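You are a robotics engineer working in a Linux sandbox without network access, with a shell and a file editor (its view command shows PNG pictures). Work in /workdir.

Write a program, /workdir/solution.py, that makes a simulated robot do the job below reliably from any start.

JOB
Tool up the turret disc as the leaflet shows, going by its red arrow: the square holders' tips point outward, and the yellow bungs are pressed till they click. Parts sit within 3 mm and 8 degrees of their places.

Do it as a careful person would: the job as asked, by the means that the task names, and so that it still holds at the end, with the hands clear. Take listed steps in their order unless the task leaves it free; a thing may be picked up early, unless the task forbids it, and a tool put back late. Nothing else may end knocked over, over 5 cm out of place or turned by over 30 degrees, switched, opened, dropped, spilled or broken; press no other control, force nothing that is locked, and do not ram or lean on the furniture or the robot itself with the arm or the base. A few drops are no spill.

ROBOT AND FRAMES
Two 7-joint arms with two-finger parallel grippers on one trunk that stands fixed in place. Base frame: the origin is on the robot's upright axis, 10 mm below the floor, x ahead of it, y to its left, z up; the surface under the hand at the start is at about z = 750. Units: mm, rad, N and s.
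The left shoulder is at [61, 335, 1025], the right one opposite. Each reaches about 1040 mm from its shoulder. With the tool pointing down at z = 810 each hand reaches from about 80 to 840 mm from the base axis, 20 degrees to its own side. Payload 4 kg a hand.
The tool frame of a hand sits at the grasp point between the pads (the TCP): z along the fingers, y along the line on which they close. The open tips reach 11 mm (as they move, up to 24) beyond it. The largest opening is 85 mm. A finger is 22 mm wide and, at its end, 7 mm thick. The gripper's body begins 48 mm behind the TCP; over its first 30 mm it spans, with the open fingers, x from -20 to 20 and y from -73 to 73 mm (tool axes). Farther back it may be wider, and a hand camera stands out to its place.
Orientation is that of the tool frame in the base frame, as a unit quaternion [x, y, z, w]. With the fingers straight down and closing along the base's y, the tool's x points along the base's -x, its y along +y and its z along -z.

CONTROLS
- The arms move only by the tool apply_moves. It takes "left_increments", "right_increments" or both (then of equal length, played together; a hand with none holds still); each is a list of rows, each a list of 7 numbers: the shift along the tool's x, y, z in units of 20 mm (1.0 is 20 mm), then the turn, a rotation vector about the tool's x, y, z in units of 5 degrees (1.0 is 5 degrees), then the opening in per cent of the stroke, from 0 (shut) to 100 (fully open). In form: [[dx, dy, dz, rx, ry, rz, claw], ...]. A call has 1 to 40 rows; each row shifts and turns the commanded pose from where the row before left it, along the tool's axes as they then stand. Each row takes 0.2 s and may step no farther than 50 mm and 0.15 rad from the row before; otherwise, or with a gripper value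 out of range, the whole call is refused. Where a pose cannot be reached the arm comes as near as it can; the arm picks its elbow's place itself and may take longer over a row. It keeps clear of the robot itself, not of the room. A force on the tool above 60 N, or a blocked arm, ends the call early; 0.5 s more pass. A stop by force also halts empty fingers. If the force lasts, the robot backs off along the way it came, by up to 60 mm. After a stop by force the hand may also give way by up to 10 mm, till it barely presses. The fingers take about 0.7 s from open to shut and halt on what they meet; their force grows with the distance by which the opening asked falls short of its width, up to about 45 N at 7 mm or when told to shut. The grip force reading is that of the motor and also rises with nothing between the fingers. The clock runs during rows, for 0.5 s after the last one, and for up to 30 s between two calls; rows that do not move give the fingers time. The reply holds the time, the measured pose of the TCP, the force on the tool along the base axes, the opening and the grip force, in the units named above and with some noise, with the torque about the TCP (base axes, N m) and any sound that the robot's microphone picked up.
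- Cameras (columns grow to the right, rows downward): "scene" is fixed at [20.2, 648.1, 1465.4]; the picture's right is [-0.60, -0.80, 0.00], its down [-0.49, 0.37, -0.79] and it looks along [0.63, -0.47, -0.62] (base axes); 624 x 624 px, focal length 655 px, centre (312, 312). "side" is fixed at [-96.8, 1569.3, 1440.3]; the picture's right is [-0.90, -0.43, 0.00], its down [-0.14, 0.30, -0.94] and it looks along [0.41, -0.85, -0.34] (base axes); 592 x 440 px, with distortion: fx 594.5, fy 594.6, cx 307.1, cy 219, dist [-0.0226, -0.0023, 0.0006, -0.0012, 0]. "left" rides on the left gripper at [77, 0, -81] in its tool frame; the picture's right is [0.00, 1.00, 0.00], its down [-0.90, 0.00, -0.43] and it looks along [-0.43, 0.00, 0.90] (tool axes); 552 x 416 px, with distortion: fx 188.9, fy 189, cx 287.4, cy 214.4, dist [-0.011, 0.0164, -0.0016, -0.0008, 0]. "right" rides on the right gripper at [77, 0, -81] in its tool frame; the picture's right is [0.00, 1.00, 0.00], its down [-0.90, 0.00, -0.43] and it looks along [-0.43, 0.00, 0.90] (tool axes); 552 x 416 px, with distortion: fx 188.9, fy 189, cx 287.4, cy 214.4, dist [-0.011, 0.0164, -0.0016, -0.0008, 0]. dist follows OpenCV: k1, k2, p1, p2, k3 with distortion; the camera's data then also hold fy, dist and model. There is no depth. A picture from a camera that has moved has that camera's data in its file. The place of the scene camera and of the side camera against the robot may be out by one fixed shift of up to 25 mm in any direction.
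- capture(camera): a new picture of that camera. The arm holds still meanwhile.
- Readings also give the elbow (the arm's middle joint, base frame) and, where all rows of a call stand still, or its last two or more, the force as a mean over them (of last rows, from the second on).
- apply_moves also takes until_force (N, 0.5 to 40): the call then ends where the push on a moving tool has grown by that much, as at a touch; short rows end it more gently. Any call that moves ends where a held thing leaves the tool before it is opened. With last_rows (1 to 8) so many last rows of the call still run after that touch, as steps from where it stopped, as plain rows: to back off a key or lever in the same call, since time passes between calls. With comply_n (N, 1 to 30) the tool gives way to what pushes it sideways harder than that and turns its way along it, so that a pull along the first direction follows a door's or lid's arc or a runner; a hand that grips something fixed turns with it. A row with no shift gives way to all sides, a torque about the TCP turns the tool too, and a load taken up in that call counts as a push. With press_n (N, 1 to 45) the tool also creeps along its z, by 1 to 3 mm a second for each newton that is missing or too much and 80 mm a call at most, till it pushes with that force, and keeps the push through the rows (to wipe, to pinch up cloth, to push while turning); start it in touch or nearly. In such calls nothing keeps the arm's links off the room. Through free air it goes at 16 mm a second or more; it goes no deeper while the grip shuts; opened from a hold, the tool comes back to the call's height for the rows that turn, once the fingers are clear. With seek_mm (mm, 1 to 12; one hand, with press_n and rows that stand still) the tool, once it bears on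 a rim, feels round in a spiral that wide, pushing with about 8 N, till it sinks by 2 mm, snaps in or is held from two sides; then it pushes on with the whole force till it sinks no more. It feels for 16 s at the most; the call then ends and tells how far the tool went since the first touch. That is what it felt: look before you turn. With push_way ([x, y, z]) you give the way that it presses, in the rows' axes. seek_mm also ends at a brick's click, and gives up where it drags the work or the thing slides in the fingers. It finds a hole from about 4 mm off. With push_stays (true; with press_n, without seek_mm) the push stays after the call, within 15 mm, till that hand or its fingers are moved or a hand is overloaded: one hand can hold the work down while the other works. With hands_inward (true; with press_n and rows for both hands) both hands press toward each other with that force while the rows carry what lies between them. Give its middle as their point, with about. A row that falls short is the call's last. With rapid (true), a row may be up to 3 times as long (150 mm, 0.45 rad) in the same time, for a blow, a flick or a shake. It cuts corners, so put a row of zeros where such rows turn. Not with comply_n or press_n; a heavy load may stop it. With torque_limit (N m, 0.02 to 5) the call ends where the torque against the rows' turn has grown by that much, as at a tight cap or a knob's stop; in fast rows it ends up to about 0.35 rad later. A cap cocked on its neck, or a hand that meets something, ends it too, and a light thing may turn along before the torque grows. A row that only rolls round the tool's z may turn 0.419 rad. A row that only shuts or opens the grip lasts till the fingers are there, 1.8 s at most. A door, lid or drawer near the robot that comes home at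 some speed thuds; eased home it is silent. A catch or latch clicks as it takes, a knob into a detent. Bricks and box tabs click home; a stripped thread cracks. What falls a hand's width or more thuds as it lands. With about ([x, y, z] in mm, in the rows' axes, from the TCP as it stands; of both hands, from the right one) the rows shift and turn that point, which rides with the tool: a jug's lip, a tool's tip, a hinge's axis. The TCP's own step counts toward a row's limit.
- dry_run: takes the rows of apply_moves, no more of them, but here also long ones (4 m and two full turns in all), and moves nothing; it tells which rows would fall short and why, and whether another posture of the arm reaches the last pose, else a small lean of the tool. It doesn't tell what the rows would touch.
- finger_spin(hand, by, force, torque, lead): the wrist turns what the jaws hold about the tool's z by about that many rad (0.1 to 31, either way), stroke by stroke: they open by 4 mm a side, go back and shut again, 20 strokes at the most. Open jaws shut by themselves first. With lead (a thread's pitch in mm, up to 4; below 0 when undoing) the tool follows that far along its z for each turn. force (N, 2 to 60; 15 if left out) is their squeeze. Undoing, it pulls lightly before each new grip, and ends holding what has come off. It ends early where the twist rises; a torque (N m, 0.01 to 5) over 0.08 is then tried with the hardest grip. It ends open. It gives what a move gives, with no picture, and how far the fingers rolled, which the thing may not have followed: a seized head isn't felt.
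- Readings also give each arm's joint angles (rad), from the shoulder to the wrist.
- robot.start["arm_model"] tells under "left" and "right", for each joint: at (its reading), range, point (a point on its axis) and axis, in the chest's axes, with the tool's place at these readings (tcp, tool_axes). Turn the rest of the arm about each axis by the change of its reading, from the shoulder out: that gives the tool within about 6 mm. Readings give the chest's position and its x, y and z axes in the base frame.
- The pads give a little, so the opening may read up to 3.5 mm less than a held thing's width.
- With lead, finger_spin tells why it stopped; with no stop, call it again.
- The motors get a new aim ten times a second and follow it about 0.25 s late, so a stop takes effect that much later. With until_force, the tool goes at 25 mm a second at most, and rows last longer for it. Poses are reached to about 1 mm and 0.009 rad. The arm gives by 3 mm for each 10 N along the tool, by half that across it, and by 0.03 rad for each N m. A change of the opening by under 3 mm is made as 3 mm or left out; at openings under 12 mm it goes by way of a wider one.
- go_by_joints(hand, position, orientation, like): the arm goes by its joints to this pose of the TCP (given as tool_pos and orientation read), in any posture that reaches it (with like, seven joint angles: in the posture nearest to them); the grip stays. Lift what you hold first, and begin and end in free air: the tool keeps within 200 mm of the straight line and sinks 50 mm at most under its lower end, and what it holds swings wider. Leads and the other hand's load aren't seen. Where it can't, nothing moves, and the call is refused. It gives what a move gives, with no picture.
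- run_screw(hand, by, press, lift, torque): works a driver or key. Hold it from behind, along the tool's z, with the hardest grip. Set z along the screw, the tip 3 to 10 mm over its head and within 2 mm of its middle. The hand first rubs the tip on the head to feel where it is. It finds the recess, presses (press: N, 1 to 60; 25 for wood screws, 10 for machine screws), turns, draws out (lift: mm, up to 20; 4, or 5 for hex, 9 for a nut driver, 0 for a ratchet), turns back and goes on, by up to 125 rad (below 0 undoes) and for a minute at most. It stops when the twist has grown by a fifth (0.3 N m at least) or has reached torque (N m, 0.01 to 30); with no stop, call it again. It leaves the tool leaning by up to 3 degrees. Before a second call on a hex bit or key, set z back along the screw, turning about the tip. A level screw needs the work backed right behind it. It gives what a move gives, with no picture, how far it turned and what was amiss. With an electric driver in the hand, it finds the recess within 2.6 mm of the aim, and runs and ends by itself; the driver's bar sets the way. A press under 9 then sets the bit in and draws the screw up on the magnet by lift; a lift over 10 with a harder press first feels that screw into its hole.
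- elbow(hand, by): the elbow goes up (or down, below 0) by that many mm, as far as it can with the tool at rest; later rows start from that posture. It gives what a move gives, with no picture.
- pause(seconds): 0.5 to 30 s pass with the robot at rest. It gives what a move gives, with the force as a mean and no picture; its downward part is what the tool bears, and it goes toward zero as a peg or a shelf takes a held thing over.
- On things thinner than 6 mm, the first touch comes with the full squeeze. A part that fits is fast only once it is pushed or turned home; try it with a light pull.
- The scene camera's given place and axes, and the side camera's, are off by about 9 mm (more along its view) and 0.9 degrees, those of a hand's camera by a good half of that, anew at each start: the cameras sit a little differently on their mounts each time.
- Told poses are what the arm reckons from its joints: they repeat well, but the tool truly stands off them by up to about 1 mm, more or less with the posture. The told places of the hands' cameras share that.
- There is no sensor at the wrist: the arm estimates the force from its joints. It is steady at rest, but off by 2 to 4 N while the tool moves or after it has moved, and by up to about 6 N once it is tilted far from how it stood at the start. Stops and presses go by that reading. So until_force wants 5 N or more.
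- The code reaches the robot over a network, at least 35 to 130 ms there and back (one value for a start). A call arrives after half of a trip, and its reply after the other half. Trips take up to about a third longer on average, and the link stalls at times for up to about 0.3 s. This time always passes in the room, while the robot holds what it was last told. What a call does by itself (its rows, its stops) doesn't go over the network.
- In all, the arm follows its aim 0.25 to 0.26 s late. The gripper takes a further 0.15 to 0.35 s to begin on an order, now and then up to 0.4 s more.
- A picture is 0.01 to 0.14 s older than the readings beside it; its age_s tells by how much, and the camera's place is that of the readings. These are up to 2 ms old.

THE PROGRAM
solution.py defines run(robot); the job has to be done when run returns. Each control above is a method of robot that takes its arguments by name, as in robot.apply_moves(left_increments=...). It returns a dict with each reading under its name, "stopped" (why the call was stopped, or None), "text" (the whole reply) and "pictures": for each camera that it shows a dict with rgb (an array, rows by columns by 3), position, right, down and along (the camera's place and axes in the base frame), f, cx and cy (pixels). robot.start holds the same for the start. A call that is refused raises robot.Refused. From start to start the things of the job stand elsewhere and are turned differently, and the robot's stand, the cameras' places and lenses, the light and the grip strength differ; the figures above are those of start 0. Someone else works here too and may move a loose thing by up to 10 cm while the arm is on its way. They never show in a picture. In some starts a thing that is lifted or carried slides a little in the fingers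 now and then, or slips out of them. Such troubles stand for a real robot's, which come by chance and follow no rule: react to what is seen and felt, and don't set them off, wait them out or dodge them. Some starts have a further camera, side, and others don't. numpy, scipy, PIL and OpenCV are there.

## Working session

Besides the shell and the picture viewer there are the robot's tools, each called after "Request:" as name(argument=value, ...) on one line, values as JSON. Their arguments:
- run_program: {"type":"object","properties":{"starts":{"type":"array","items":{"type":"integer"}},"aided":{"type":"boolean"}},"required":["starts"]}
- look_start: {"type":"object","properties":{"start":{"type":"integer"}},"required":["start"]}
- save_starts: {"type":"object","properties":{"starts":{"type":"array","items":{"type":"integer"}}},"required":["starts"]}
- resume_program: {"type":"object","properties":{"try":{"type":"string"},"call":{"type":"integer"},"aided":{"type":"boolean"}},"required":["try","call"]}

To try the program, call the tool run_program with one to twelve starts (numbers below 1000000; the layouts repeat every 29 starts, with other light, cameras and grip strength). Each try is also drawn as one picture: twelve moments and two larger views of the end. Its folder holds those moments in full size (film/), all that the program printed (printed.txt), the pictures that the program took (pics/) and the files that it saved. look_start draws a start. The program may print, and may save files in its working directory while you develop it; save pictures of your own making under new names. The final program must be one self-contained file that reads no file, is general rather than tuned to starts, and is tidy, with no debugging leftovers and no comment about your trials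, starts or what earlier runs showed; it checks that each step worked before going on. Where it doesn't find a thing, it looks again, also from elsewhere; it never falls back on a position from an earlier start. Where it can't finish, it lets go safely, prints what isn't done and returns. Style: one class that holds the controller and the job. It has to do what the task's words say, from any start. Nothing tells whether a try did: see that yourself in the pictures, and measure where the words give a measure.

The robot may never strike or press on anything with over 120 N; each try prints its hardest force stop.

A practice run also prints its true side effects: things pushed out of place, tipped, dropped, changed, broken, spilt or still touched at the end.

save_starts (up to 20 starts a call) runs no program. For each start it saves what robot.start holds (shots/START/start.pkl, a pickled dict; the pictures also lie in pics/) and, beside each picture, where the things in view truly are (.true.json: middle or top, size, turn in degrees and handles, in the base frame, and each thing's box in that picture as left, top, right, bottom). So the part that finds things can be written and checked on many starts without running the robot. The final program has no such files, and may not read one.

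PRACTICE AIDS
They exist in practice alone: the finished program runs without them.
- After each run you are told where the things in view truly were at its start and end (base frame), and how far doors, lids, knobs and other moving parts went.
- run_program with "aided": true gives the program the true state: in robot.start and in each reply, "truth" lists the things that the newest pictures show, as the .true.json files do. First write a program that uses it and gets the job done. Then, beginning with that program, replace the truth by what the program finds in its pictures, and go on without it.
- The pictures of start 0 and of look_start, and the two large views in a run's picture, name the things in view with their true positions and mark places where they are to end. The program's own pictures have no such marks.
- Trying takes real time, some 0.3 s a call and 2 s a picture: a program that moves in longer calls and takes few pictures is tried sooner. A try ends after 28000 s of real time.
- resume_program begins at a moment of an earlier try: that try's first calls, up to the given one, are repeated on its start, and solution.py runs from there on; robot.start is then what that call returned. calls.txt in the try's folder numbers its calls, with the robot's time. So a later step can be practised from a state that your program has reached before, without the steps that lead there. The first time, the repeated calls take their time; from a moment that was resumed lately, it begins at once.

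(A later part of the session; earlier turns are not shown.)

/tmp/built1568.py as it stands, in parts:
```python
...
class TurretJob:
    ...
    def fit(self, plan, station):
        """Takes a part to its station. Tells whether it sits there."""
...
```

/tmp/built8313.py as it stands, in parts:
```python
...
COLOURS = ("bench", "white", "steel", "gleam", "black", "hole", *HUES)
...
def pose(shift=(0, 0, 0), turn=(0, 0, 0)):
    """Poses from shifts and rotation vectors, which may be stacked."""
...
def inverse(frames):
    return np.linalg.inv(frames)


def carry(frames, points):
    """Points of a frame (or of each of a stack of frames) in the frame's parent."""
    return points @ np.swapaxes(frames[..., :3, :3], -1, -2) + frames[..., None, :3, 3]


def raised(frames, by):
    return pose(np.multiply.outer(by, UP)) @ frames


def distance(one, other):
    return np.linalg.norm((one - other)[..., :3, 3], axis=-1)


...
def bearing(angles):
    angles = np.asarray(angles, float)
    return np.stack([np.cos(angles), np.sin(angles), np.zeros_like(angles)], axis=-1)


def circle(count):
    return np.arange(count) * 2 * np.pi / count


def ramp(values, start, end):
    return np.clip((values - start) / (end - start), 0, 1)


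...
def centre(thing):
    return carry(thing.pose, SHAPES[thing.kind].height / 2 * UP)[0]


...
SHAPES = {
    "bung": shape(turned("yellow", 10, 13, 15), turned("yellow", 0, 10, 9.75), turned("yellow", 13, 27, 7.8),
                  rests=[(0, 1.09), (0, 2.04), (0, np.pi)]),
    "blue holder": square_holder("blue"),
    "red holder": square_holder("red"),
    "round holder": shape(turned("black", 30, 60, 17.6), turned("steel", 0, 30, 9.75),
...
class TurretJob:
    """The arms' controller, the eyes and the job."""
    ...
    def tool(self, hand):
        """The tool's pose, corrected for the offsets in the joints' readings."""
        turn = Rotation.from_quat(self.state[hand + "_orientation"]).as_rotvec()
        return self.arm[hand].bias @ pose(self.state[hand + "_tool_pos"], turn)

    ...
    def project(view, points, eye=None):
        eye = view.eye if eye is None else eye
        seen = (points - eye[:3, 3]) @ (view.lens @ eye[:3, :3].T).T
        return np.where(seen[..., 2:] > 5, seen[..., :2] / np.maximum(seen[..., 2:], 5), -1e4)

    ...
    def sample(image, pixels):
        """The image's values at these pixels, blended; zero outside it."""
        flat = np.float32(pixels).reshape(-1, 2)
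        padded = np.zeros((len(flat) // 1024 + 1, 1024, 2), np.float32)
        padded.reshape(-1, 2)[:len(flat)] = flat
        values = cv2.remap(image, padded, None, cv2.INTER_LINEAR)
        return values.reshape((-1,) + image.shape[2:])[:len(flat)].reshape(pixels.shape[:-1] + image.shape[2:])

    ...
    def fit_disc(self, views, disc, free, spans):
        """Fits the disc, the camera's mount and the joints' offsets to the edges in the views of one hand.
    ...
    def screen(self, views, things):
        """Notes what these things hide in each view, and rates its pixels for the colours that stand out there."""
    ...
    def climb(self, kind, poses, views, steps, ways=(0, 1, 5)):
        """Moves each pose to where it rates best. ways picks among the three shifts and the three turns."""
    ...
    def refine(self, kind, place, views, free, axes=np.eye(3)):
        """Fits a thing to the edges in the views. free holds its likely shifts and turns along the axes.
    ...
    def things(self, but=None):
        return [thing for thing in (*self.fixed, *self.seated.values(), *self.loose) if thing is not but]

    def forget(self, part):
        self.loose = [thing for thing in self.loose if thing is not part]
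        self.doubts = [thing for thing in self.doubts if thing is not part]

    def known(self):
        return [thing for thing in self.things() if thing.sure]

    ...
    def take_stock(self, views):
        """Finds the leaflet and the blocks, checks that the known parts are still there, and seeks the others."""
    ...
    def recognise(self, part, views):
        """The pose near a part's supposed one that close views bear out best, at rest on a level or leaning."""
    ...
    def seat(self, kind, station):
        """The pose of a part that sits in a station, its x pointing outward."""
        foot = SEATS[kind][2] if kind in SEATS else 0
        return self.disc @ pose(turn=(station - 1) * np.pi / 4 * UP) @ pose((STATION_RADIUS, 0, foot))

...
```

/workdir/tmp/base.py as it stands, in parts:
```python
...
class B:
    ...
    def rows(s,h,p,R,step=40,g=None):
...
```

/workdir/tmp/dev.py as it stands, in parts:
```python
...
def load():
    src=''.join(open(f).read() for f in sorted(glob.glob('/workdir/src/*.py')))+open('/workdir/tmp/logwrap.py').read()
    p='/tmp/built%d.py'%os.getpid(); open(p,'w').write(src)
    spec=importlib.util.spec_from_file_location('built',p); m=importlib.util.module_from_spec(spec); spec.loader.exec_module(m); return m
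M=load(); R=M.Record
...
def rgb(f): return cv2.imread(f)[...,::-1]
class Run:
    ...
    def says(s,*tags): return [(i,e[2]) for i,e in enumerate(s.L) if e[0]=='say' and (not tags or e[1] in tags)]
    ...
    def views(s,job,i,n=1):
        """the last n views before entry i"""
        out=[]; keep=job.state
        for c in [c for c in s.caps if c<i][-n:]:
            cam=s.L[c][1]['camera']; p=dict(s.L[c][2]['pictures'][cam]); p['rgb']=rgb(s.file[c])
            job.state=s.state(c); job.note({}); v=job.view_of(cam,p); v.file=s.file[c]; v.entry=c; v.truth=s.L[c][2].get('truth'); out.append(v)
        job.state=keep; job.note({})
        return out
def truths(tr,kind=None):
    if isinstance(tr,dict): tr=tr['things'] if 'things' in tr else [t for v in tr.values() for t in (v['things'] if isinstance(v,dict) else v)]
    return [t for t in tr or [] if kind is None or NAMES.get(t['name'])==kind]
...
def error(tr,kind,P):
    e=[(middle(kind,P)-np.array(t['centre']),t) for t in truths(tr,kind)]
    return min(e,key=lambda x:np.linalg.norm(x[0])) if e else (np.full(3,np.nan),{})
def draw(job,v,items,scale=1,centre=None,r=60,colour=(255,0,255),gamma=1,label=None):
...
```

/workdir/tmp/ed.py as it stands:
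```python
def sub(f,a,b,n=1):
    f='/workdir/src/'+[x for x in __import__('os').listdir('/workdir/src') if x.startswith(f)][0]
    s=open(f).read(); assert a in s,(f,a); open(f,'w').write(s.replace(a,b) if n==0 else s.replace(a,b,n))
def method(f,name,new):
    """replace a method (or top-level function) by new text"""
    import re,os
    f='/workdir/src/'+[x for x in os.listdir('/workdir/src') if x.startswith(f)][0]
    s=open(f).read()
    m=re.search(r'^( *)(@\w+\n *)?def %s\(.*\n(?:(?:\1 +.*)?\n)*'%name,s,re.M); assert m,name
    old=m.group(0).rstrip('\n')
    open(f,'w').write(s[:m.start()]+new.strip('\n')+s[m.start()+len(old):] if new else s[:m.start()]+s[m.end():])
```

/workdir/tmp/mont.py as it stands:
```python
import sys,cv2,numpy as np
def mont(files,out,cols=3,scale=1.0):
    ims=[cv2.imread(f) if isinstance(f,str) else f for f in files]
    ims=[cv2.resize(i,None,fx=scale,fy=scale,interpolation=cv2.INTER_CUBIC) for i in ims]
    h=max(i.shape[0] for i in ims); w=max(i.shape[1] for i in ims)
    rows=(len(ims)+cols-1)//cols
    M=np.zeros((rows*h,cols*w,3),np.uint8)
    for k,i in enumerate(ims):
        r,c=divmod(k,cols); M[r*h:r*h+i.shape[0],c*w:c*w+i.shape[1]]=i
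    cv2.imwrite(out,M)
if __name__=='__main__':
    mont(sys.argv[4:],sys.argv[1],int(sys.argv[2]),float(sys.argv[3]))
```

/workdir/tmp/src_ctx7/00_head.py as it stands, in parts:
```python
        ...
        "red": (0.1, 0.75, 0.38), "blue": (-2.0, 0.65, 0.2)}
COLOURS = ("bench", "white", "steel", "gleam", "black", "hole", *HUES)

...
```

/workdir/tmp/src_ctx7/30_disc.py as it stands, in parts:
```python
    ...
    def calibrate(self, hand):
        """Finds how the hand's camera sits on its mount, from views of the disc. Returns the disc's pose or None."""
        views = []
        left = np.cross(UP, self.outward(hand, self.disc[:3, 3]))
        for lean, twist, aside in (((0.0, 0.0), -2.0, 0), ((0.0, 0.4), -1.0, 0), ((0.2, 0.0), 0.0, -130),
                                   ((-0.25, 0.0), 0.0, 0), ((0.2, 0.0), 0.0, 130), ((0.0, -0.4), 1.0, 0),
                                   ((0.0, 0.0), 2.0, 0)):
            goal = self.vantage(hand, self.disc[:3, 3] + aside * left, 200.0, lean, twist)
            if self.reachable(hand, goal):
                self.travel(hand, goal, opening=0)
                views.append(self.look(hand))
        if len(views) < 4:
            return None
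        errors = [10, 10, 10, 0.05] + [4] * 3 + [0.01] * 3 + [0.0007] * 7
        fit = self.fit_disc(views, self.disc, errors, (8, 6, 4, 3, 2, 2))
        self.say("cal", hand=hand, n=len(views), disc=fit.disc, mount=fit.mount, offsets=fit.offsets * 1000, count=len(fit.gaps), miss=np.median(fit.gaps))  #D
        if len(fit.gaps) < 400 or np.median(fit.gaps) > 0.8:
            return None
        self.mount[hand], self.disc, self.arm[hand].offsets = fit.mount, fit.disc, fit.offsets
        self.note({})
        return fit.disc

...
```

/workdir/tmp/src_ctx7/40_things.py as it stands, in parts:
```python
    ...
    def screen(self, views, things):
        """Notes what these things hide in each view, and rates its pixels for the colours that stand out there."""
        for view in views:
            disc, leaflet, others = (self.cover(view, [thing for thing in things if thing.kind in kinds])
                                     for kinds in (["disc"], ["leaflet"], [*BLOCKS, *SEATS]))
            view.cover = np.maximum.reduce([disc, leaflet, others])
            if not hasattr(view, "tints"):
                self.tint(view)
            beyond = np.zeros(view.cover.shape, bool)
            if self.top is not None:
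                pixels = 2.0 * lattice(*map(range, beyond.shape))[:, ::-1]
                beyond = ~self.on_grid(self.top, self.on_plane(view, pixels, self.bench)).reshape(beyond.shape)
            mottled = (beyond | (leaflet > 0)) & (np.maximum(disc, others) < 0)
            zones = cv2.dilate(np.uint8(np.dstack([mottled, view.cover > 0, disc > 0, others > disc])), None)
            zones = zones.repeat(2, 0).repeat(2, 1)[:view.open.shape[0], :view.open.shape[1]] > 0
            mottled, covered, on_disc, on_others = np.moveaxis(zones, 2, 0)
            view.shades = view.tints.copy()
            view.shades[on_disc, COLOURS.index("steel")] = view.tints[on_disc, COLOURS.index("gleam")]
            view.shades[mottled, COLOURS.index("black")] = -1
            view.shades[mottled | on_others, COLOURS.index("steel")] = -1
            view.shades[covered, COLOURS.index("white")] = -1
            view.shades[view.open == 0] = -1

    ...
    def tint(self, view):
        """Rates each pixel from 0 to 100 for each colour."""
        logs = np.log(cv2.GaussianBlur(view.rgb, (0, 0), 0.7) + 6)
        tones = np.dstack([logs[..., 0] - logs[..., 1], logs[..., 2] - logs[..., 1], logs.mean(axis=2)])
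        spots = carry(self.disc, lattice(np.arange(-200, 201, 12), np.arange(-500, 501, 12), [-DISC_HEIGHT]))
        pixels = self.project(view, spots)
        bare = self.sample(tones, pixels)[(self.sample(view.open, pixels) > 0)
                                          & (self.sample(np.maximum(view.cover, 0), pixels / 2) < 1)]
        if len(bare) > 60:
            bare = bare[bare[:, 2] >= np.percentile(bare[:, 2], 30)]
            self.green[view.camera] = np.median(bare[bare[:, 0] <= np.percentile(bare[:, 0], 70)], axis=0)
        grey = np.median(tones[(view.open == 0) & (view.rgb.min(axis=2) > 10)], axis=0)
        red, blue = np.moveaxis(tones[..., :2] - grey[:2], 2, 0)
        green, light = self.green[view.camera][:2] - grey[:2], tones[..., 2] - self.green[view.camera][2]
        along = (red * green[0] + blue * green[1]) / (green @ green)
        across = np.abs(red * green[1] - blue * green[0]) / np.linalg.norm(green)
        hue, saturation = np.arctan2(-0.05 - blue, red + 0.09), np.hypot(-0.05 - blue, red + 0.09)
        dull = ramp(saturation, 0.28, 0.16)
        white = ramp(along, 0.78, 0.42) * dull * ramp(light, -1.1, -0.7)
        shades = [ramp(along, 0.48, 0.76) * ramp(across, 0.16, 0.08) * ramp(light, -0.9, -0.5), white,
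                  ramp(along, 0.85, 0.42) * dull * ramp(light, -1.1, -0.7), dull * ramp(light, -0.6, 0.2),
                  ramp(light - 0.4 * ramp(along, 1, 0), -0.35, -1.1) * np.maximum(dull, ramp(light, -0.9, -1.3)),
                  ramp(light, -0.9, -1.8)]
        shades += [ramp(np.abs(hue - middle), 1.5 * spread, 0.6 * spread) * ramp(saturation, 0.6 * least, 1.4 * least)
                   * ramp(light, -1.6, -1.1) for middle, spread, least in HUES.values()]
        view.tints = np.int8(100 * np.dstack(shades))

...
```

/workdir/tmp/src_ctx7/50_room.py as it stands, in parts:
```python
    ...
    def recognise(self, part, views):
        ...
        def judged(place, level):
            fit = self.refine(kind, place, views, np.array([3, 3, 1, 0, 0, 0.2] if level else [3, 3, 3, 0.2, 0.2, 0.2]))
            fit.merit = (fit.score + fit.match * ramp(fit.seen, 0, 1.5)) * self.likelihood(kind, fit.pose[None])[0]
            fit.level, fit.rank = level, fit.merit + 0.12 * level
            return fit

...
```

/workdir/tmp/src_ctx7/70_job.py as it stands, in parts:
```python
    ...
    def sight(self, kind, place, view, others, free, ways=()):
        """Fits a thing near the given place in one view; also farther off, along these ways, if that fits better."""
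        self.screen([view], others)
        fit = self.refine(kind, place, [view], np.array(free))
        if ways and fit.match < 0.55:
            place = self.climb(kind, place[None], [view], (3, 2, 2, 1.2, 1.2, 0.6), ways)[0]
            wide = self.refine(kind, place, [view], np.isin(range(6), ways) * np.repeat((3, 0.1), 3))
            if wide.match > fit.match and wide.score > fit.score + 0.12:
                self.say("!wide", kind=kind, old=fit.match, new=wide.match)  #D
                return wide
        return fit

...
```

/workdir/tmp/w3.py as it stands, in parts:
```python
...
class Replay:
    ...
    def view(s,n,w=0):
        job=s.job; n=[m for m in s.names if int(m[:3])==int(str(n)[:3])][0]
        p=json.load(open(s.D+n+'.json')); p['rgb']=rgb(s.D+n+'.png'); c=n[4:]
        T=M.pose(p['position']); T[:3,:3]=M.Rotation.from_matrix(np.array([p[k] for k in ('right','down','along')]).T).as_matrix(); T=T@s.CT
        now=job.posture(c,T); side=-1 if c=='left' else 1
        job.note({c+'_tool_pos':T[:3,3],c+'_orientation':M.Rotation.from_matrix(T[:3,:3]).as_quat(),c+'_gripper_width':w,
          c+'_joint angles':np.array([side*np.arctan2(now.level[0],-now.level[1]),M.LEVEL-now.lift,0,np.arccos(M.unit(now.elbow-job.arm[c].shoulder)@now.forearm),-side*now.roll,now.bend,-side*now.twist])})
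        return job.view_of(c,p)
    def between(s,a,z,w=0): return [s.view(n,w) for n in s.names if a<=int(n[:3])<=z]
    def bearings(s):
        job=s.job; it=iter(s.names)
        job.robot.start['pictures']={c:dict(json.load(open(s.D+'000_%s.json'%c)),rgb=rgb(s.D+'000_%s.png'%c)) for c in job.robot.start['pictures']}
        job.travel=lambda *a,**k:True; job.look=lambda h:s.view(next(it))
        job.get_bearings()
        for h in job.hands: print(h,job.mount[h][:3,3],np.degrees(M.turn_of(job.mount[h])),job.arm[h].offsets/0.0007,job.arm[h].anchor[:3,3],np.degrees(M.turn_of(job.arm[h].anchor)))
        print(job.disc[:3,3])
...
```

```bash
cd /workdir/tmp && cat > w6.py <<'E'
import os; os.environ['OMP_NUM_THREADS']=os.environ['OPENBLAS_NUM_THREADS']='1'
from dev import *
from multiprocessing import Pool
cv2.setNumThreads(1); M.TurretJob.say=lambda *a,**k:None
PR=(0,0.00015,0.0003,0.0007)
def one(d):
    r=Run(d); i0=r.says('sight')[0][0]; out=[]
    raw=M.TurretJob(types.SimpleNamespace(start=r.L[0][2],Refused=ValueError))
    cal={kw['hand']:r.views(raw,i,kw['n']) for i,kw in r.says('cal')}
    for pr in PR:
        job=r.job(i0); disc=job.disc.copy()
        for h,vs in cal.items():
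            f=raw.fit_disc(vs,disc,[10,10,10,.05]+[4]*3+[.01]*3+[pr]*7,(8,6,4,3,2,2))
            job.mount[h],job.arm[h].offsets,job.arm[h].anchor=f.mount,f.offsets,disc@M.inverse(f.disc)
            out.append((pr,'anchor',np.append(f.disc[:3,3],0),r.name))
        E=[]
        for i,kw in r.says('sight','taker'):
            k=kw['kind']
            if k not in('bung','sleeve','round holder','station') or kw['place'][2,2]<0.999: continue
            v=r.views(job,i)[0]; job.screen([v],job.fixed if r.L[i][1]=='sight' else job.fixed[1:])
            if r.L[i][1]=='taker':
                if k=='station':
                    S=min((job.seat(k,s) for s in range(1,9)),key=lambda S:M.distance(S,kw['place']))
                    f=job.refine(k,S,[v],np.array([3,3,0,0,0,0])); out.append((pr,'taker',np.append((f.pose-S)[:3,3],f.match),r.name))
                continue
            if kw['place'][2,3]>job.bench+2: continue
            P=job.climb(k,kw['place'][None],[v],(2,1.2,.6),(0,1))[0]
            f=job.refine(k,P,[v],np.array([3,3,0,0,0,0])); e,t=error(v.truth,k,f.pose)
            if np.linalg.norm(e)<6 and f.match>0.5: E.append(np.append(e,f.match))
        E=np.array(E); E[:,:3]-=E[:,:3].mean(0); out+=[(pr,'sight',e,r.name) for e in E]
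    return out
if __name__=='__main__':
    ds=[d for a in sys.argv[1:] for d in sorted(glob.glob('/workdir/runs/'+a))]
    O=[o for x in Pool(2).map(one,ds,1) for o in x]
    for k in ('sight','taker'):
        for pr in PR:
            A=np.array([o[2] for o in O if o[:2]==(pr,k)]); n=np.linalg.norm(A[:,:2],axis=1)
            print(k,pr,len(A),'rms %.3f'%np.sqrt((n**2).mean()),np.percentile(n,[50,90,99,100]),'match %.3f'%A[:,3].mean())
    for pr in PR:
        D=[np.diff([o[2][:3] for o in O if o[:2]==(pr,'anchor') and o[3]==n],axis=0) for n in {o[3] for o in O}]; D=np.vstack(D); print('hands apart',pr,np.sqrt((D**2).mean(0)),np.abs(D).max(0))
E
timeout 570 python w6.py '022_*' '023_*' '029_*'
```

```text
sight 0 229 rms 0.583 [0.51 0.87 1.25 1.47] match 0.753
sight 0.00015 226 rms 0.573 [0.5  0.85 1.21 1.43] match 0.756
sight 0.0003 227 rms 0.627 [0.52 0.91 1.47 1.65] match 0.756
sight 0.0007 228 rms 0.656 [0.5  0.93 1.62 1.8 ] match 0.759
taker 0 225 rms 1.004 [0.42 1.11 4.2  5.59] match 0.530
taker 0.00015 225 rms 1.060 [0.45 1.09 4.29 6.05] match 0.527
taker 0.0003 225 rms 1.055 [0.43 1.19 5.02 6.24] match 0.528
taker 0.0007 225 rms 1.022 [0.42 1.17 4.15 5.56] match 0.527
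hands apart 0 [0.65 0.73 0.51] [1.65 1.42 1.04]
hands apart 0.00015 [0.63 0.82 0.47] [1.84 2.16 1.13]
hands apart 0.0003 [0.76 0.95 0.55] [2.12 2.44 1.36]
hands apart 0.0007 [0.85 1.07 0.9 ] [2.29 2.7  2.35]
```

```bash
cd /workdir/tmp && python - <<'E'
s=open('w6.py').read()
a=s.index("        E=[]"); b=s.index("    return out")
s=s[:a]+'''        E={}
        for i,kw in r.says('hold'):
            k=kw['kind']
            if k not in('bung','sleeve','red holder','blue holder','drill'): continue
            v=r.views(job,i)[0]; job.screen([v],job.fixed); P=v.tool@kw['new']
            f=job.refine(k,P,[v],np.array([1,3,0,0,0,0]),v.tool[:3,:3]); f=job.refine(k,f.pose,[v],np.array([1,3,0,0,0,0]),v.tool[:3,:3])
            if f.match>.45: E.setdefault(v.camera,[]).append(((f.pose-P)[:3,3]@v.tool[:3,:3])[1])
        out+=[(pr,'y',np.median(e),r.name) for e in E.values() if len(e)>1]
'''+s[b:s.index("    for k in ('sight'")]+'''    for pr in PR:
        A=np.array([o[2] for o in O if o[:2]==(pr,'y')]); print(pr,len(A),'mean %.3f rms %.3f max %.2f'%(A.mean(),np.sqrt((A**2).mean()),np.abs(A).max()))
'''
open('w7.py','w').write(s)
E
timeout 570 python w7.py '022_*' '023_*' '029_*'
```

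```text
0 42 mean 0.123 rms 0.296 max 0.69
0.00015 42 mean 0.093 rms 0.251 max 0.68
0.0003 42 mean 0.099 rms 0.254 max 0.58
0.0007 42 mean 0.111 rms 0.242 max 0.60
```

```bash
cd /workdir/tmp && cat > w8.py <<'E'
import os; os.environ['OMP_NUM_THREADS']=os.environ['OPENBLAS_NUM_THREADS']='1'
from dev import *
from multiprocessing import Pool
cv2.setNumThreads(1); M.TurretJob.say=lambda *a,**k:None
def one(d):
    r=Run(d); out=[]; rng=np.random.default_rng(len(r.L))
    for i,kw in r.says('sight'):
        k=kw['kind']; job=r.job(i); v=r.views(job,i)[0]; P=kw['place']; e,t=error(v.truth,k,P)
        if not np.linalg.norm(e)<3 or kw['match']<0.45: continue
        others=[x for x in job.things() if not(x.kind==k and M.distance(x.pose,P)<10)]; job.screen([v],others)
        spins=not M.SHAPES[k].round or abs(P[2,2])<0.99; er=0.4 if k in M.TOOLS else 0.8; ways=(0,1,5)[:2+spins]
        for j in range(3):
            S=kw['start'] if j==0 else M.pose(M.bearing(rng.uniform(0,7))*rng.uniform(1,3.5))@P
            f=job.refine(k,S,[v],np.array([er,er,0,0,0,.04*er*spins]))
            w=job.refine(k,job.climb(k,S[None],[v],(3,2,2,1.2,1.2,.6),ways)[0],[v],np.isin(range(6),ways)*np.repeat((3,.1),3))
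            out.append((k,r.name,i,[j,k in M.TOOLS,f.match,f.score,np.linalg.norm(M.centre(f)-M.centre(R(kind=k,pose=P))),w.match,w.score,np.linalg.norm(M.centre(w)-M.centre(R(kind=k,pose=P)))]))
    return out
if __name__=='__main__':
    ds=[d for a in sys.argv[1:] for d in sorted(glob.glob('/workdir/runs/'+a))]
    pickle.dump([o for x in Pool(2).map(one,ds,1) for o in x],open('w8.pkl','wb'))
E
timeout 570 python w8.py '022_*' '023_*' '024_*' '029_*'; cat > w9.py <<'E'
import pickle,numpy as np
O=pickle.load(open('w8.pkl','rb')); j,tool,fm,fs,fe,wm,ws,we=np.array([o[3] for o in O]).T; print(len(O))
rules={'old':(fm<.55)&(wm>fm)&(ws>fs+.12)}
for g in (.55,.65):
  for a,t in ((.5,.12),(1,.15),(1,.2),(1,.1)): rules['g%s a%s t%s'%(g,a,t)]=(fm<g)&(wm>fm)&(ws-fs+a*(wm-fm)>t)
for n,u in rules.items():
    m,e=np.where(u,wm,fm),np.where(u,we,fe); ok=m>np.where(tool,.3,.45)
    print('%-16s'%n,' | '.join('n%d rej %d e>1.5 %d e>3 %d e>5 %d'%(s.sum(),(s&~ok).sum(),(s&ok&(e>1.5)).sum(),(s&ok&(e>3)).sum(),(s&ok&(e>5)).sum()) for s in (j==0,(j>0)&(tool==0),(j>0)&(tool==1))))
E
python w9.py
```

```text
1662
old              n554 rej 2 e>1.5 0 e>3 0 e>5 0 | n904 rej 210 e>1.5 80 e>3 0 e>5 0 | n204 rej 25 e>1.5 74 e>3 14 e>5 0
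g0.55 a0.5 t0.12 n554 rej 0 e>1.5 0 e>3 0 e>5 0 | n904 rej 20 e>1.5 43 e>3 0 e>5 0 | n204 rej 5 e>1.5 66 e>3 14 e>5 0
g0.55 a1 t0.15   n554 rej 0 e>1.5 0 e>3 0 e>5 0 | n904 rej 8 e>1.5 40 e>3 0 e>5 0 | n204 rej 0 e>1.5 64 e>3 14 e>5 0
g0.55 a1 t0.2    n554 rej 0 e>1.5 0 e>3 0 e>5 0 | n904 rej 17 e>1.5 43 e>3 0 e>5 0 | n204 rej 0 e>1.5 70 e>3 16 e>5 0
g0.55 a1 t0.1    n554 rej 0 e>1.5 1 e>3 0 e>5 0 | n904 rej 5 e>1.5 39 e>3 0 e>5 0 | n204 rej 0 e>1.5 63 e>3 14 e>5 0
g0.65 a0.5 t0.12 n554 rej 0 e>1.5 1 e>3 0 e>5 0 | n904 rej 20 e>1.5 33 e>3 0 e>5 0 | n204 rej 5 e>1.5 65 e>3 14 e>5 0
g0.65 a1 t0.15   n554 rej 0 e>1.5 1 e>3 0 e>5 0 | n904 rej 8 e>1.5 22 e>3 0 e>5 0 | n204 rej 0 e>1.5 63 e>3 14 e>5 0
g0.65 a1 t0.2    n554 rej 0 e>1.5 0 e>3 0 e>5 0 | n904 rej 17 e>1.5 30 e>3 0 e>5 0 | n204 rej 0 e>1.5 69 e>3 16 e>5 0
g0.65 a1 t0.1    n554 rej 0 e>1.5 2 e>3 0 e>5 0 | n904 rej 5 e>1.5 18 e>3 0 e>5 0 | n204 rej 0 e>1.5 61 e>3 13 e>5 0
```

```bash
cd /workdir/tmp && python - <<'E'
from ed import *
sub('70','if ways and fit.match < 0.55:','if ways and fit.match < 0.65:')
sub('70','wide.score > fit.score + 0.12:','wide.match + wide.score > fit.match + fit.score + 0.15:')
sub('30','[0.0007] * 7','[0.00015] * 7')
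E
cat > w10.py <<'E'
import os; os.environ['OMP_NUM_THREADS']=os.environ['OPENBLAS_NUM_THREADS']='1'
from w3 import *
M.TurretJob.say=lambda *a,**k:None
P=Replay('029_start312','028_start312'); P.bearings(); job=P.job; job.take_stock(P.between(51,81))
b=min((t for t in job.loose if t.kind=='bung'),key=lambda t:np.linalg.norm(t.pose[:2,3]-(466,-62))); job.forget(b)
A=job.arm['right'].anchor.copy()
for a,z in ((106,113),(140,147),(153,160)):
  for dz in (-2.5,0,2.5):
    job.arm['right'].anchor=M.raised(A,dz); vs=P.between(a,z); c=job.recognise(b,vs); s='%d dz %.1f got %.2f z %.1f '%(a,dz,c.pose[2,2],M.centre(c)[2]-job.bench-13.5)
    m=M.centre(b); flip=M.pose(m,(np.pi,0,0))@M.pose(-m)@b.pose
    for sz in (1,2):
        s+=' | sz%d '%sz+' '.join('%.2f+%.2f'%(f.score,f.match) for f in (job.refine('bung',Q,vs,np.array([3,3,sz,0,0,0])) for Q in (b.pose,flip)))
    print(s)
E
python w10.py | cut -c1-200
```

```text
left [-2.26  4.35 -0.23] [-0.05 -0.07  0.11] [ 0.    0.23 -0.18  3.69 -0.19 -0.29  0.  ] [ 0.31 -0.95 -0.11] [0.   0.   0.06]
right [-0.89 -3.97  2.85] [0.02 0.29 0.11] [ 0.    0.14 -0.71  0.4  -1.1   1.23  0.  ] [-0.31  0.95  0.11] [ 0.    0.   -0.06]
[582.93 277.53 795.56]
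106 dz -2.5 got 1.00 z -0.3  | sz1 0.75+0.75 0.71+0.39 | sz2 0.76+0.70 0.76+0.66
106 dz 0.0 got 1.00 z 1.7  | sz1 0.77+0.63 0.76+0.66 | sz2 0.76+0.72 0.76+0.70
106 dz 2.5 got -1.00 z 0.9  | sz1 0.73+0.29 0.77+0.68 | sz2 0.77+0.65 0.77+0.71
140 dz -2.5 got 1.00 z -0.3  | sz1 0.77+0.72 0.73+0.37 | sz2 0.78+0.72 0.77+0.63
140 dz 0.0 got 1.00 z 1.6  | sz1 0.78+0.61 0.77+0.61 | sz2 0.78+0.70 0.77+0.67
140 dz 2.5 got -1.00 z 0.9  | sz1 0.76+0.28 0.78+0.67 | sz2 0.78+0.67 0.78+0.64
153 dz -2.5 got 1.00 z -0.5  | sz1 0.79+0.76 0.76+0.41 | sz2 0.79+0.78 0.80+0.69
153 dz 0.0 got 1.00 z 1.5  | sz1 0.81+0.72 0.80+0.70 | sz2 0.80+0.76 0.81+0.73
153 dz 2.5 got -1.00 z 0.7  | sz1 0.74+0.38 0.82+0.73 | sz2 0.81+0.74 0.81+0.73
```

```bash
cd /workdir/tmp && python - <<'E'
s=open('w10.py').read()
s=s[:s.index("for a,z in")]+'''
ims=[]
for a,z in ((106,113),(140,147)):
    vs=P.between(a,z); job.screen(vs,job.known()); m=M.centre(b); flip=M.pose(m,(np.pi,0,0))@M.pose(-m)@b.pose
    for Q in (b.pose,flip):
        f=job.refine('bung',Q,vs,np.array([3,3,2,0,0,0])); g=[job.refine('bung',f.pose,[v],np.array([2,2,2,0,0,0])) for v in vs]
        print(a,'%.2f'%f.match,M.centre(f),' '.join('%.2f+%.2f %s'%(x.score,x.match,(x.pose-f.pose)[:3,3]) for x in g))
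        ims.append(np.hstack([draw(job,v,[('bung',x.pose)],4,M.centre(x),28) for v,x in zip(vs,g)]))
cv2.imwrite('a.png',np.hstack([np.vstack(ims[:2]),np.vstack(ims[2:])]))
'''
open('w11.py','w').write(s)
E
python w11.py | tail -4 | cut -c1-220
```

```text
106 0.72 [465.33 -61.21 744.72] 0.85+0.76 [ 0.52  0.04 -0.12] 0.28+0.73 [ 0.22 -0.85 -0.59] 0.85+0.84 [-0.55 -0.   -0.32] 0.63+0.70 [-0.79  0.5  -0.28]
106 0.70 [465.27 -61.08 741.87] 0.85+0.78 [ 0.22 -0.11 -0.41] 0.28+0.49 [ 0.24 -0.18 -0.33] 0.85+0.85 [-0.22  0.05 -0.61] 0.62+0.64 [-0.28 -0.01 -0.21]
140 0.70 [465.25 -60.93 744.78] 0.85+0.81 [ 0.47 -0.07 -0.11] 0.25+0.81 [ 0.25 -0.81 -0.7 ] 0.84+0.75 [-0.18  0.88 -0.28] 0.75+0.67 [-0.67  0.23 -0.38]
140 0.67 [465.17 -60.97 741.87] 0.85+0.75 [ 0.21 -0.02 -0.53] 0.25+0.61 [ 0.25 -0.17 -0.48] 0.83+0.55 [-0.07  0.34 -0.05] 0.74+0.59 [ 0.08 -0.08 -0.17]
```

View /workdir/tmp/a.png

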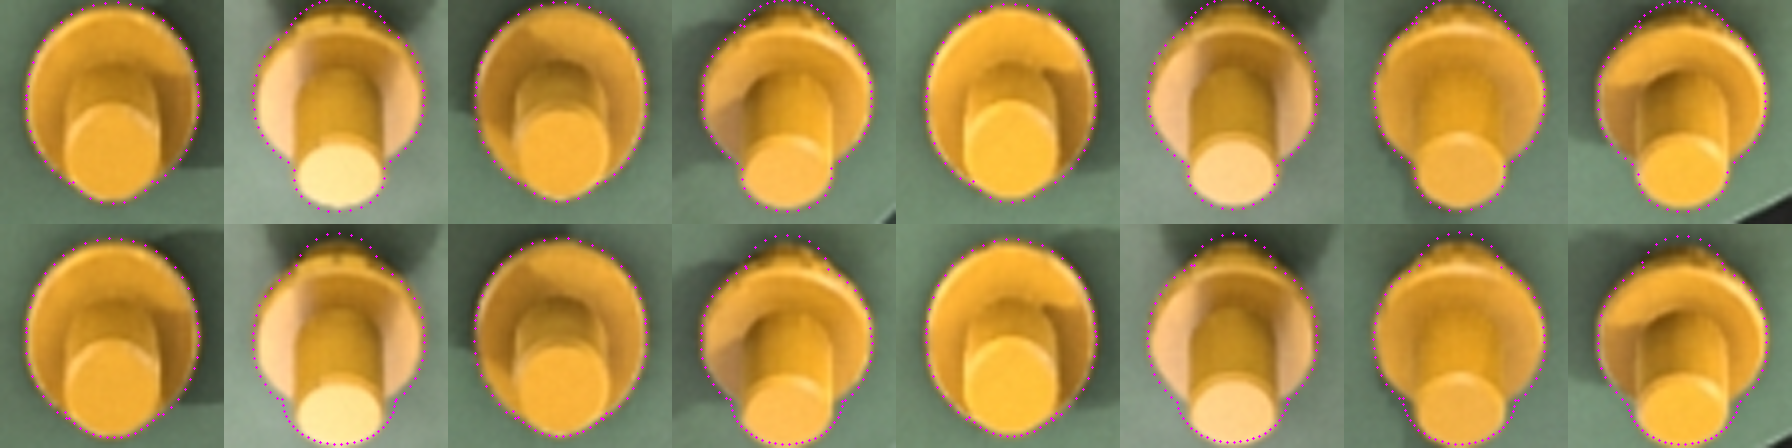

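```bash
cd /workdir/tmp && python - <<'E'
from ed import *
sub('50','''            fit.level, fit.rank = level, fit.merit + 0.12 * level
''','''            # A bung on its head looks much like an upright one, but seldom stays so.
            fit.level, fit.rank = level, fit.merit + 0.12 * level - 0.17 * (kind == "bung" and fit.pose[2, 2] < -0.95)
''')
E
python w10.py | tail -9 | cut -c1-32; grep -n "inspect" ../runs/024_start56/notes.txt | cat -n | grep countersink | cut -c1-170 | tail -14; cat v3.py | cut -c1-260
```

```text
106 dz -2.5 got 1.00 z -0.3  | s
106 dz 0.0 got 1.00 z 1.7  | sz1
106 dz 2.5 got -1.00 z 0.9  | sz
140 dz -2.5 got 1.00 z -0.3  | s
140 dz 0.0 got 1.00 z 1.6  | sz1
140 dz 2.5 got -1.00 z 0.9  | sz
153 dz -2.5 got 1.00 z -0.5  | s
153 dz 0.0 got 1.00 z 1.5  | sz1
153 dz 2.5 got -1.00 z 0.7  | sz
     4	101:inspect t=810 c337 views=4 loose=1 kind=countersink score=0.44 match=0.57 merit=1.01 tilt=84.22
     7	115:inspect t=1043 c437 views=4 loose=1 kind=countersink score=0.53 match=0.63 merit=1.16 tilt=84.22
     8	129:inspect t=1172 c497 views=4 loose=1 kind=countersink score=0.047 match=0.17 merit=0.21 tilt=84.22
     9	130:inspect t=1212 c507 views=4 loose=1 kind=countersink score=0.16 match=0.25 merit=0.41 tilt=84.22
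    10	131:inspect t=1248 c517 views=4 loose=1 kind=countersink score=0.49 match=0.28 merit=0.54 tilt=30.17
    11	132:inspect t=1273 c526 views=4 loose=1 kind=countersink score=0.12 match=0.30 merit=0.42 tilt=84.22
    13	135:inspect t=1403 c576 views=4 loose=1 kind=countersink score=0.24 match=0.28 merit=0.52 tilt=25.80
    14	136:inspect t=1438 c586 views=4 loose=1 kind=countersink score=0.18 match=0.34 merit=0.51 tilt=84.22
    15	137:inspect t=1474 c596 views=4 loose=1 kind=countersink score=0.24 match=0.29 merit=0.53 tilt=0.000
    16	138:inspect t=1514 c606 views=4 loose=1 kind=countersink score=0.13 match=0.27 merit=0.39 tilt=84.22
    18	141:inspect t=1651 c655 views=4 loose=1 kind=countersink score=0.021 match=0.34 merit=0.36 tilt=0.000
    19	142:inspect t=1689 c668 views=4 loose=1 kind=countersink score=0.090 match=0.19 merit=0.28 tilt=0.000
    20	143:inspect t=1729 c678 views=4 loose=1 kind=countersink score=0.20 match=0.31 merit=0.51 tilt=37.83
    21	144:inspect t=1769 c688 views=4 loose=1 kind=countersink score=0.13 match=0.26 merit=0.39 tilt=0.000
from dev import *
# views of inspections: run, index list
ims=[]
for a in sys.argv[1:]:
    name,n=a.split(':'); r=Run(name); i,kw=r.says('inspect')[int(n)]; job=r.job(i)
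    th=(kw['loose'] or [kw['part']])[0]; vs=r.views(job,i,kw['views']) if kw['views'] else []
    row=[draw(job,v,[(th.kind,th.pose)],2,middle(th.kind,th.pose),95,gamma=0.8,label=a) for v in vs]
    ims+=(row+[np.zeros((10,10,3),np.uint8)]*4)[:4]
mont(ims,'/workdir/tmp/a.png',4,1)
```

```bash
cd /workdir/tmp && python - <<'E'
from dev import *
r=Run('024_start56')
for n,(i,kw) in enumerate(r.says('inspect')):
    if n>=7: print(n,kw['part'].kind,M.centre(kw['part']),M.centre(kw['loose'][0]) if kw['loose'] else None)
print([t for c in r.caps[-12:] for t in truths(r.L[c][2].get('truth'),'countersink')][-1])
E
python v3.py 024_start56:9 024_start56:12
```

```text
7 countersink [623.24 237.65 817.88] [638.47 155.57 789.8 ]
8 countersink [ 775.94 -265.28  752.33] [ 777.07 -265.23  752.67]
9 countersink [770.82 -85.94 818.33] [829.69 -50.99 854.27]
10 countersink [688.03   8.27 818.33] [687.79   8.12 818.08]
11 reamer [877.65 190.34 799.98] [876.5  189.48 797.33]
12 countersink [634.13 -82.04 844.13] [ 689.62 -118.77  852.09]
13 countersink [890.01 -48.11 786.18] [932.74 -89.89 752.08]
14 countersink [ 875.9  -148.8   779.88] [ 876.18 -148.3   779.8 ]
15 countersink [866.3  -68.74 779.88] [901.71 -24.78 752.39]
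16 reamer [ 744.41 -342.9   802.88] [ 745.09 -342.66  802.8 ]
17 countersink [931.39 169.82 786.14] [904.03 166.42 779.87]
18 countersink [1029.86 -194.38  782.54] [ 965.6  -182.14  779.97]
19 countersink [ 881.09 -143.58  780.39] [ 948.27 -157.71  775.07]
20 countersink [ 874.34 -181.8   779.88] [ 933.73 -193.91  779.72]
{'name': 'countersink', 'centre': [715.0, 11.0, 824.0], 'size': [23.0, 23.0, 74.0], 'yaw': 171.0, 'tilt': 97, 'foot_top_z': [807.0, 841.0]}
```

View /workdir/tmp/a.png

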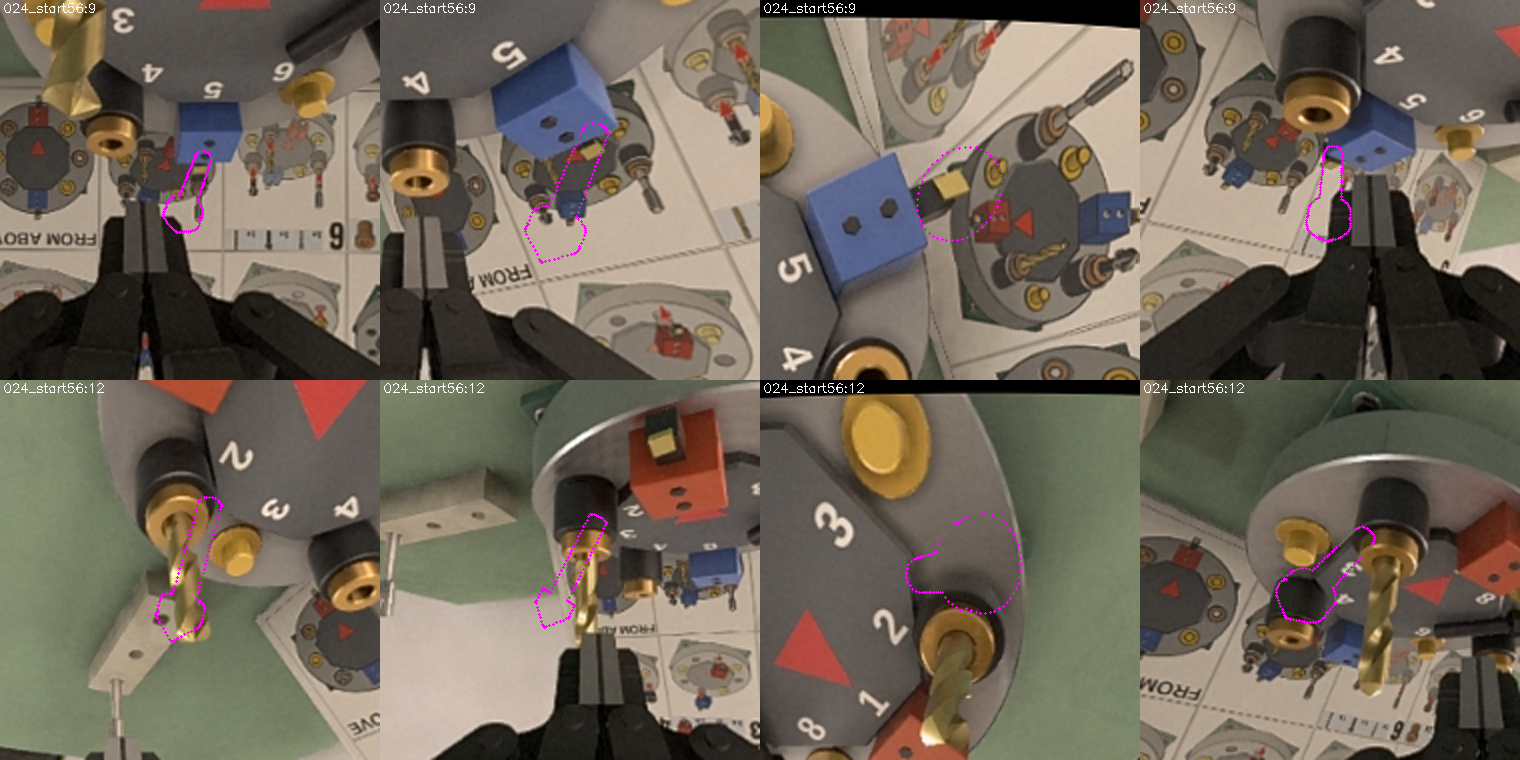

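```bash
cd /workdir/tmp && cat > w12.py <<'E'
from dev import *
r=Run('024_start56'); i,kw=r.says('inspect')[10]; job=r.job(i); vs=r.views(job,i,4); th=job.recognise(kw['part'],vs)
print(M.centre(th),np.degrees(np.arccos(th.pose[2,2])),th.score,th.match,th.rank)
c=np.array([712,11,822.]); rows=[[],[]]
for v in vs:
    rows[0].append(draw(job,v,[(th.kind,th.pose)],2,c,90,gamma=.7)); w=copy.copy(v); w.rgb=np.repeat(v.shades[...,4:5].clip(0)*2.5,3,2); w.rgb[v.shades[...,4]<0]=(0,0,120); rows[1].append(draw(job,w,[],2,c,90))
    L=np.float32(np.log(v.rgb+6).mean(2)-v.__dict__.get('g',job.green[v.camera][2]))
    hub=job.sample(L,job.project(v,M.carry(job.disc,35*M.bearing(M.circle(24))+5*M.UP))); print('hub',np.percentile(hub,[10,50,90]),'part',job.sample(L,job.project(v,c+np.outer((-25,-10,0,10,22),(1,0,0)))))
cv2.imwrite('a.png',np.vstack([np.hstack(x) for x in rows]))
E
python w12.py
```

```text
[687.79   8.12 818.08] 84.22479588423101 0.11528087489952527 0.3002610966057441 0.5355419715052694
hub [-0.48 -0.34 -0.23] part [-0.49 -0.56 -1.12 -0.92 -0.23]
hub [-0.7  -0.33 -0.22] part [-0.59 -0.86 -1.17 -1.86 -0.88]
hub [-1.87 -0.41 -0.34] part [-0.31 -1.32 -1.26 -1.25 -1.06]
hub [-0.71 -0.33 -0.28] part [-0.79 -1.29 -1.2  -1.01 -0.56]
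```

View /workdir/tmp/a.png

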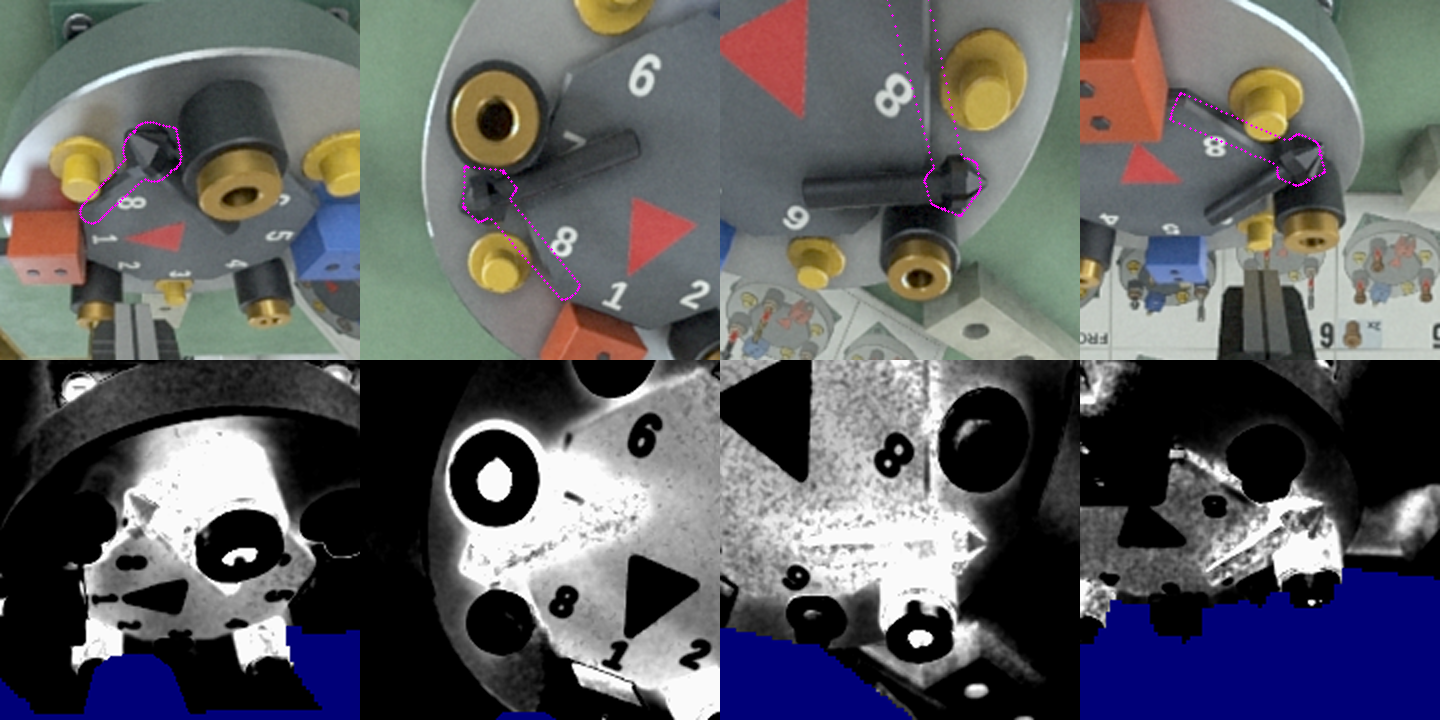

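```bash
cd /workdir/tmp && (timeout 280 python i1.py '022_*' '023_*' '024_*' '029_*' > i1_before.txt 2>&1); python - <<'E'
from ed import *
sub('00','"gleam", "black", "hole"','"gleam", "black", "soot", "hole"')
sub('40','''                  ramp(light, -0.9, -1.8)]''','''                  ramp(light, -0.45, -1.15) * np.maximum(dull, ramp(light, -0.9, -1.3)), ramp(light, -0.9, -1.8)]''')
sub('40','''            zones = cv2.dilate(np.uint8(np.dstack([mottled, view.cover > 0, disc > 0, others > disc])), None)
''','''            hub = disc > self.disc[2, 3] + 0.5
            zones = cv2.dilate(np.uint8(np.dstack([mottled, view.cover > 0, disc > 0, hub, others > disc])), None)
''')
sub('40','''            mottled, covered, on_disc, on_others = np.moveaxis(zones, 2, 0)
''','''            mottled, covered, on_disc, on_hub, on_others = np.moveaxis(zones, 2, 0)
            view.tints[on_hub, COLOURS.index("black")] = view.tints[on_hub, COLOURS.index("soot")]
''')
E
python w12.py | head -1; (timeout 280 python i1.py '022_*' '023_*' '024_*' '029_*' > i1_after.txt 2>&1); cut -c1-200 i1_before.txt; echo; diff i1_before.txt i1_after.txt | grep '^>' | cut -c1-200
```

```text
[713.21   6.75 818.01] 84.22479588423101 0.1906238045034691 0.3467048710601719 0.657328675563641
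```

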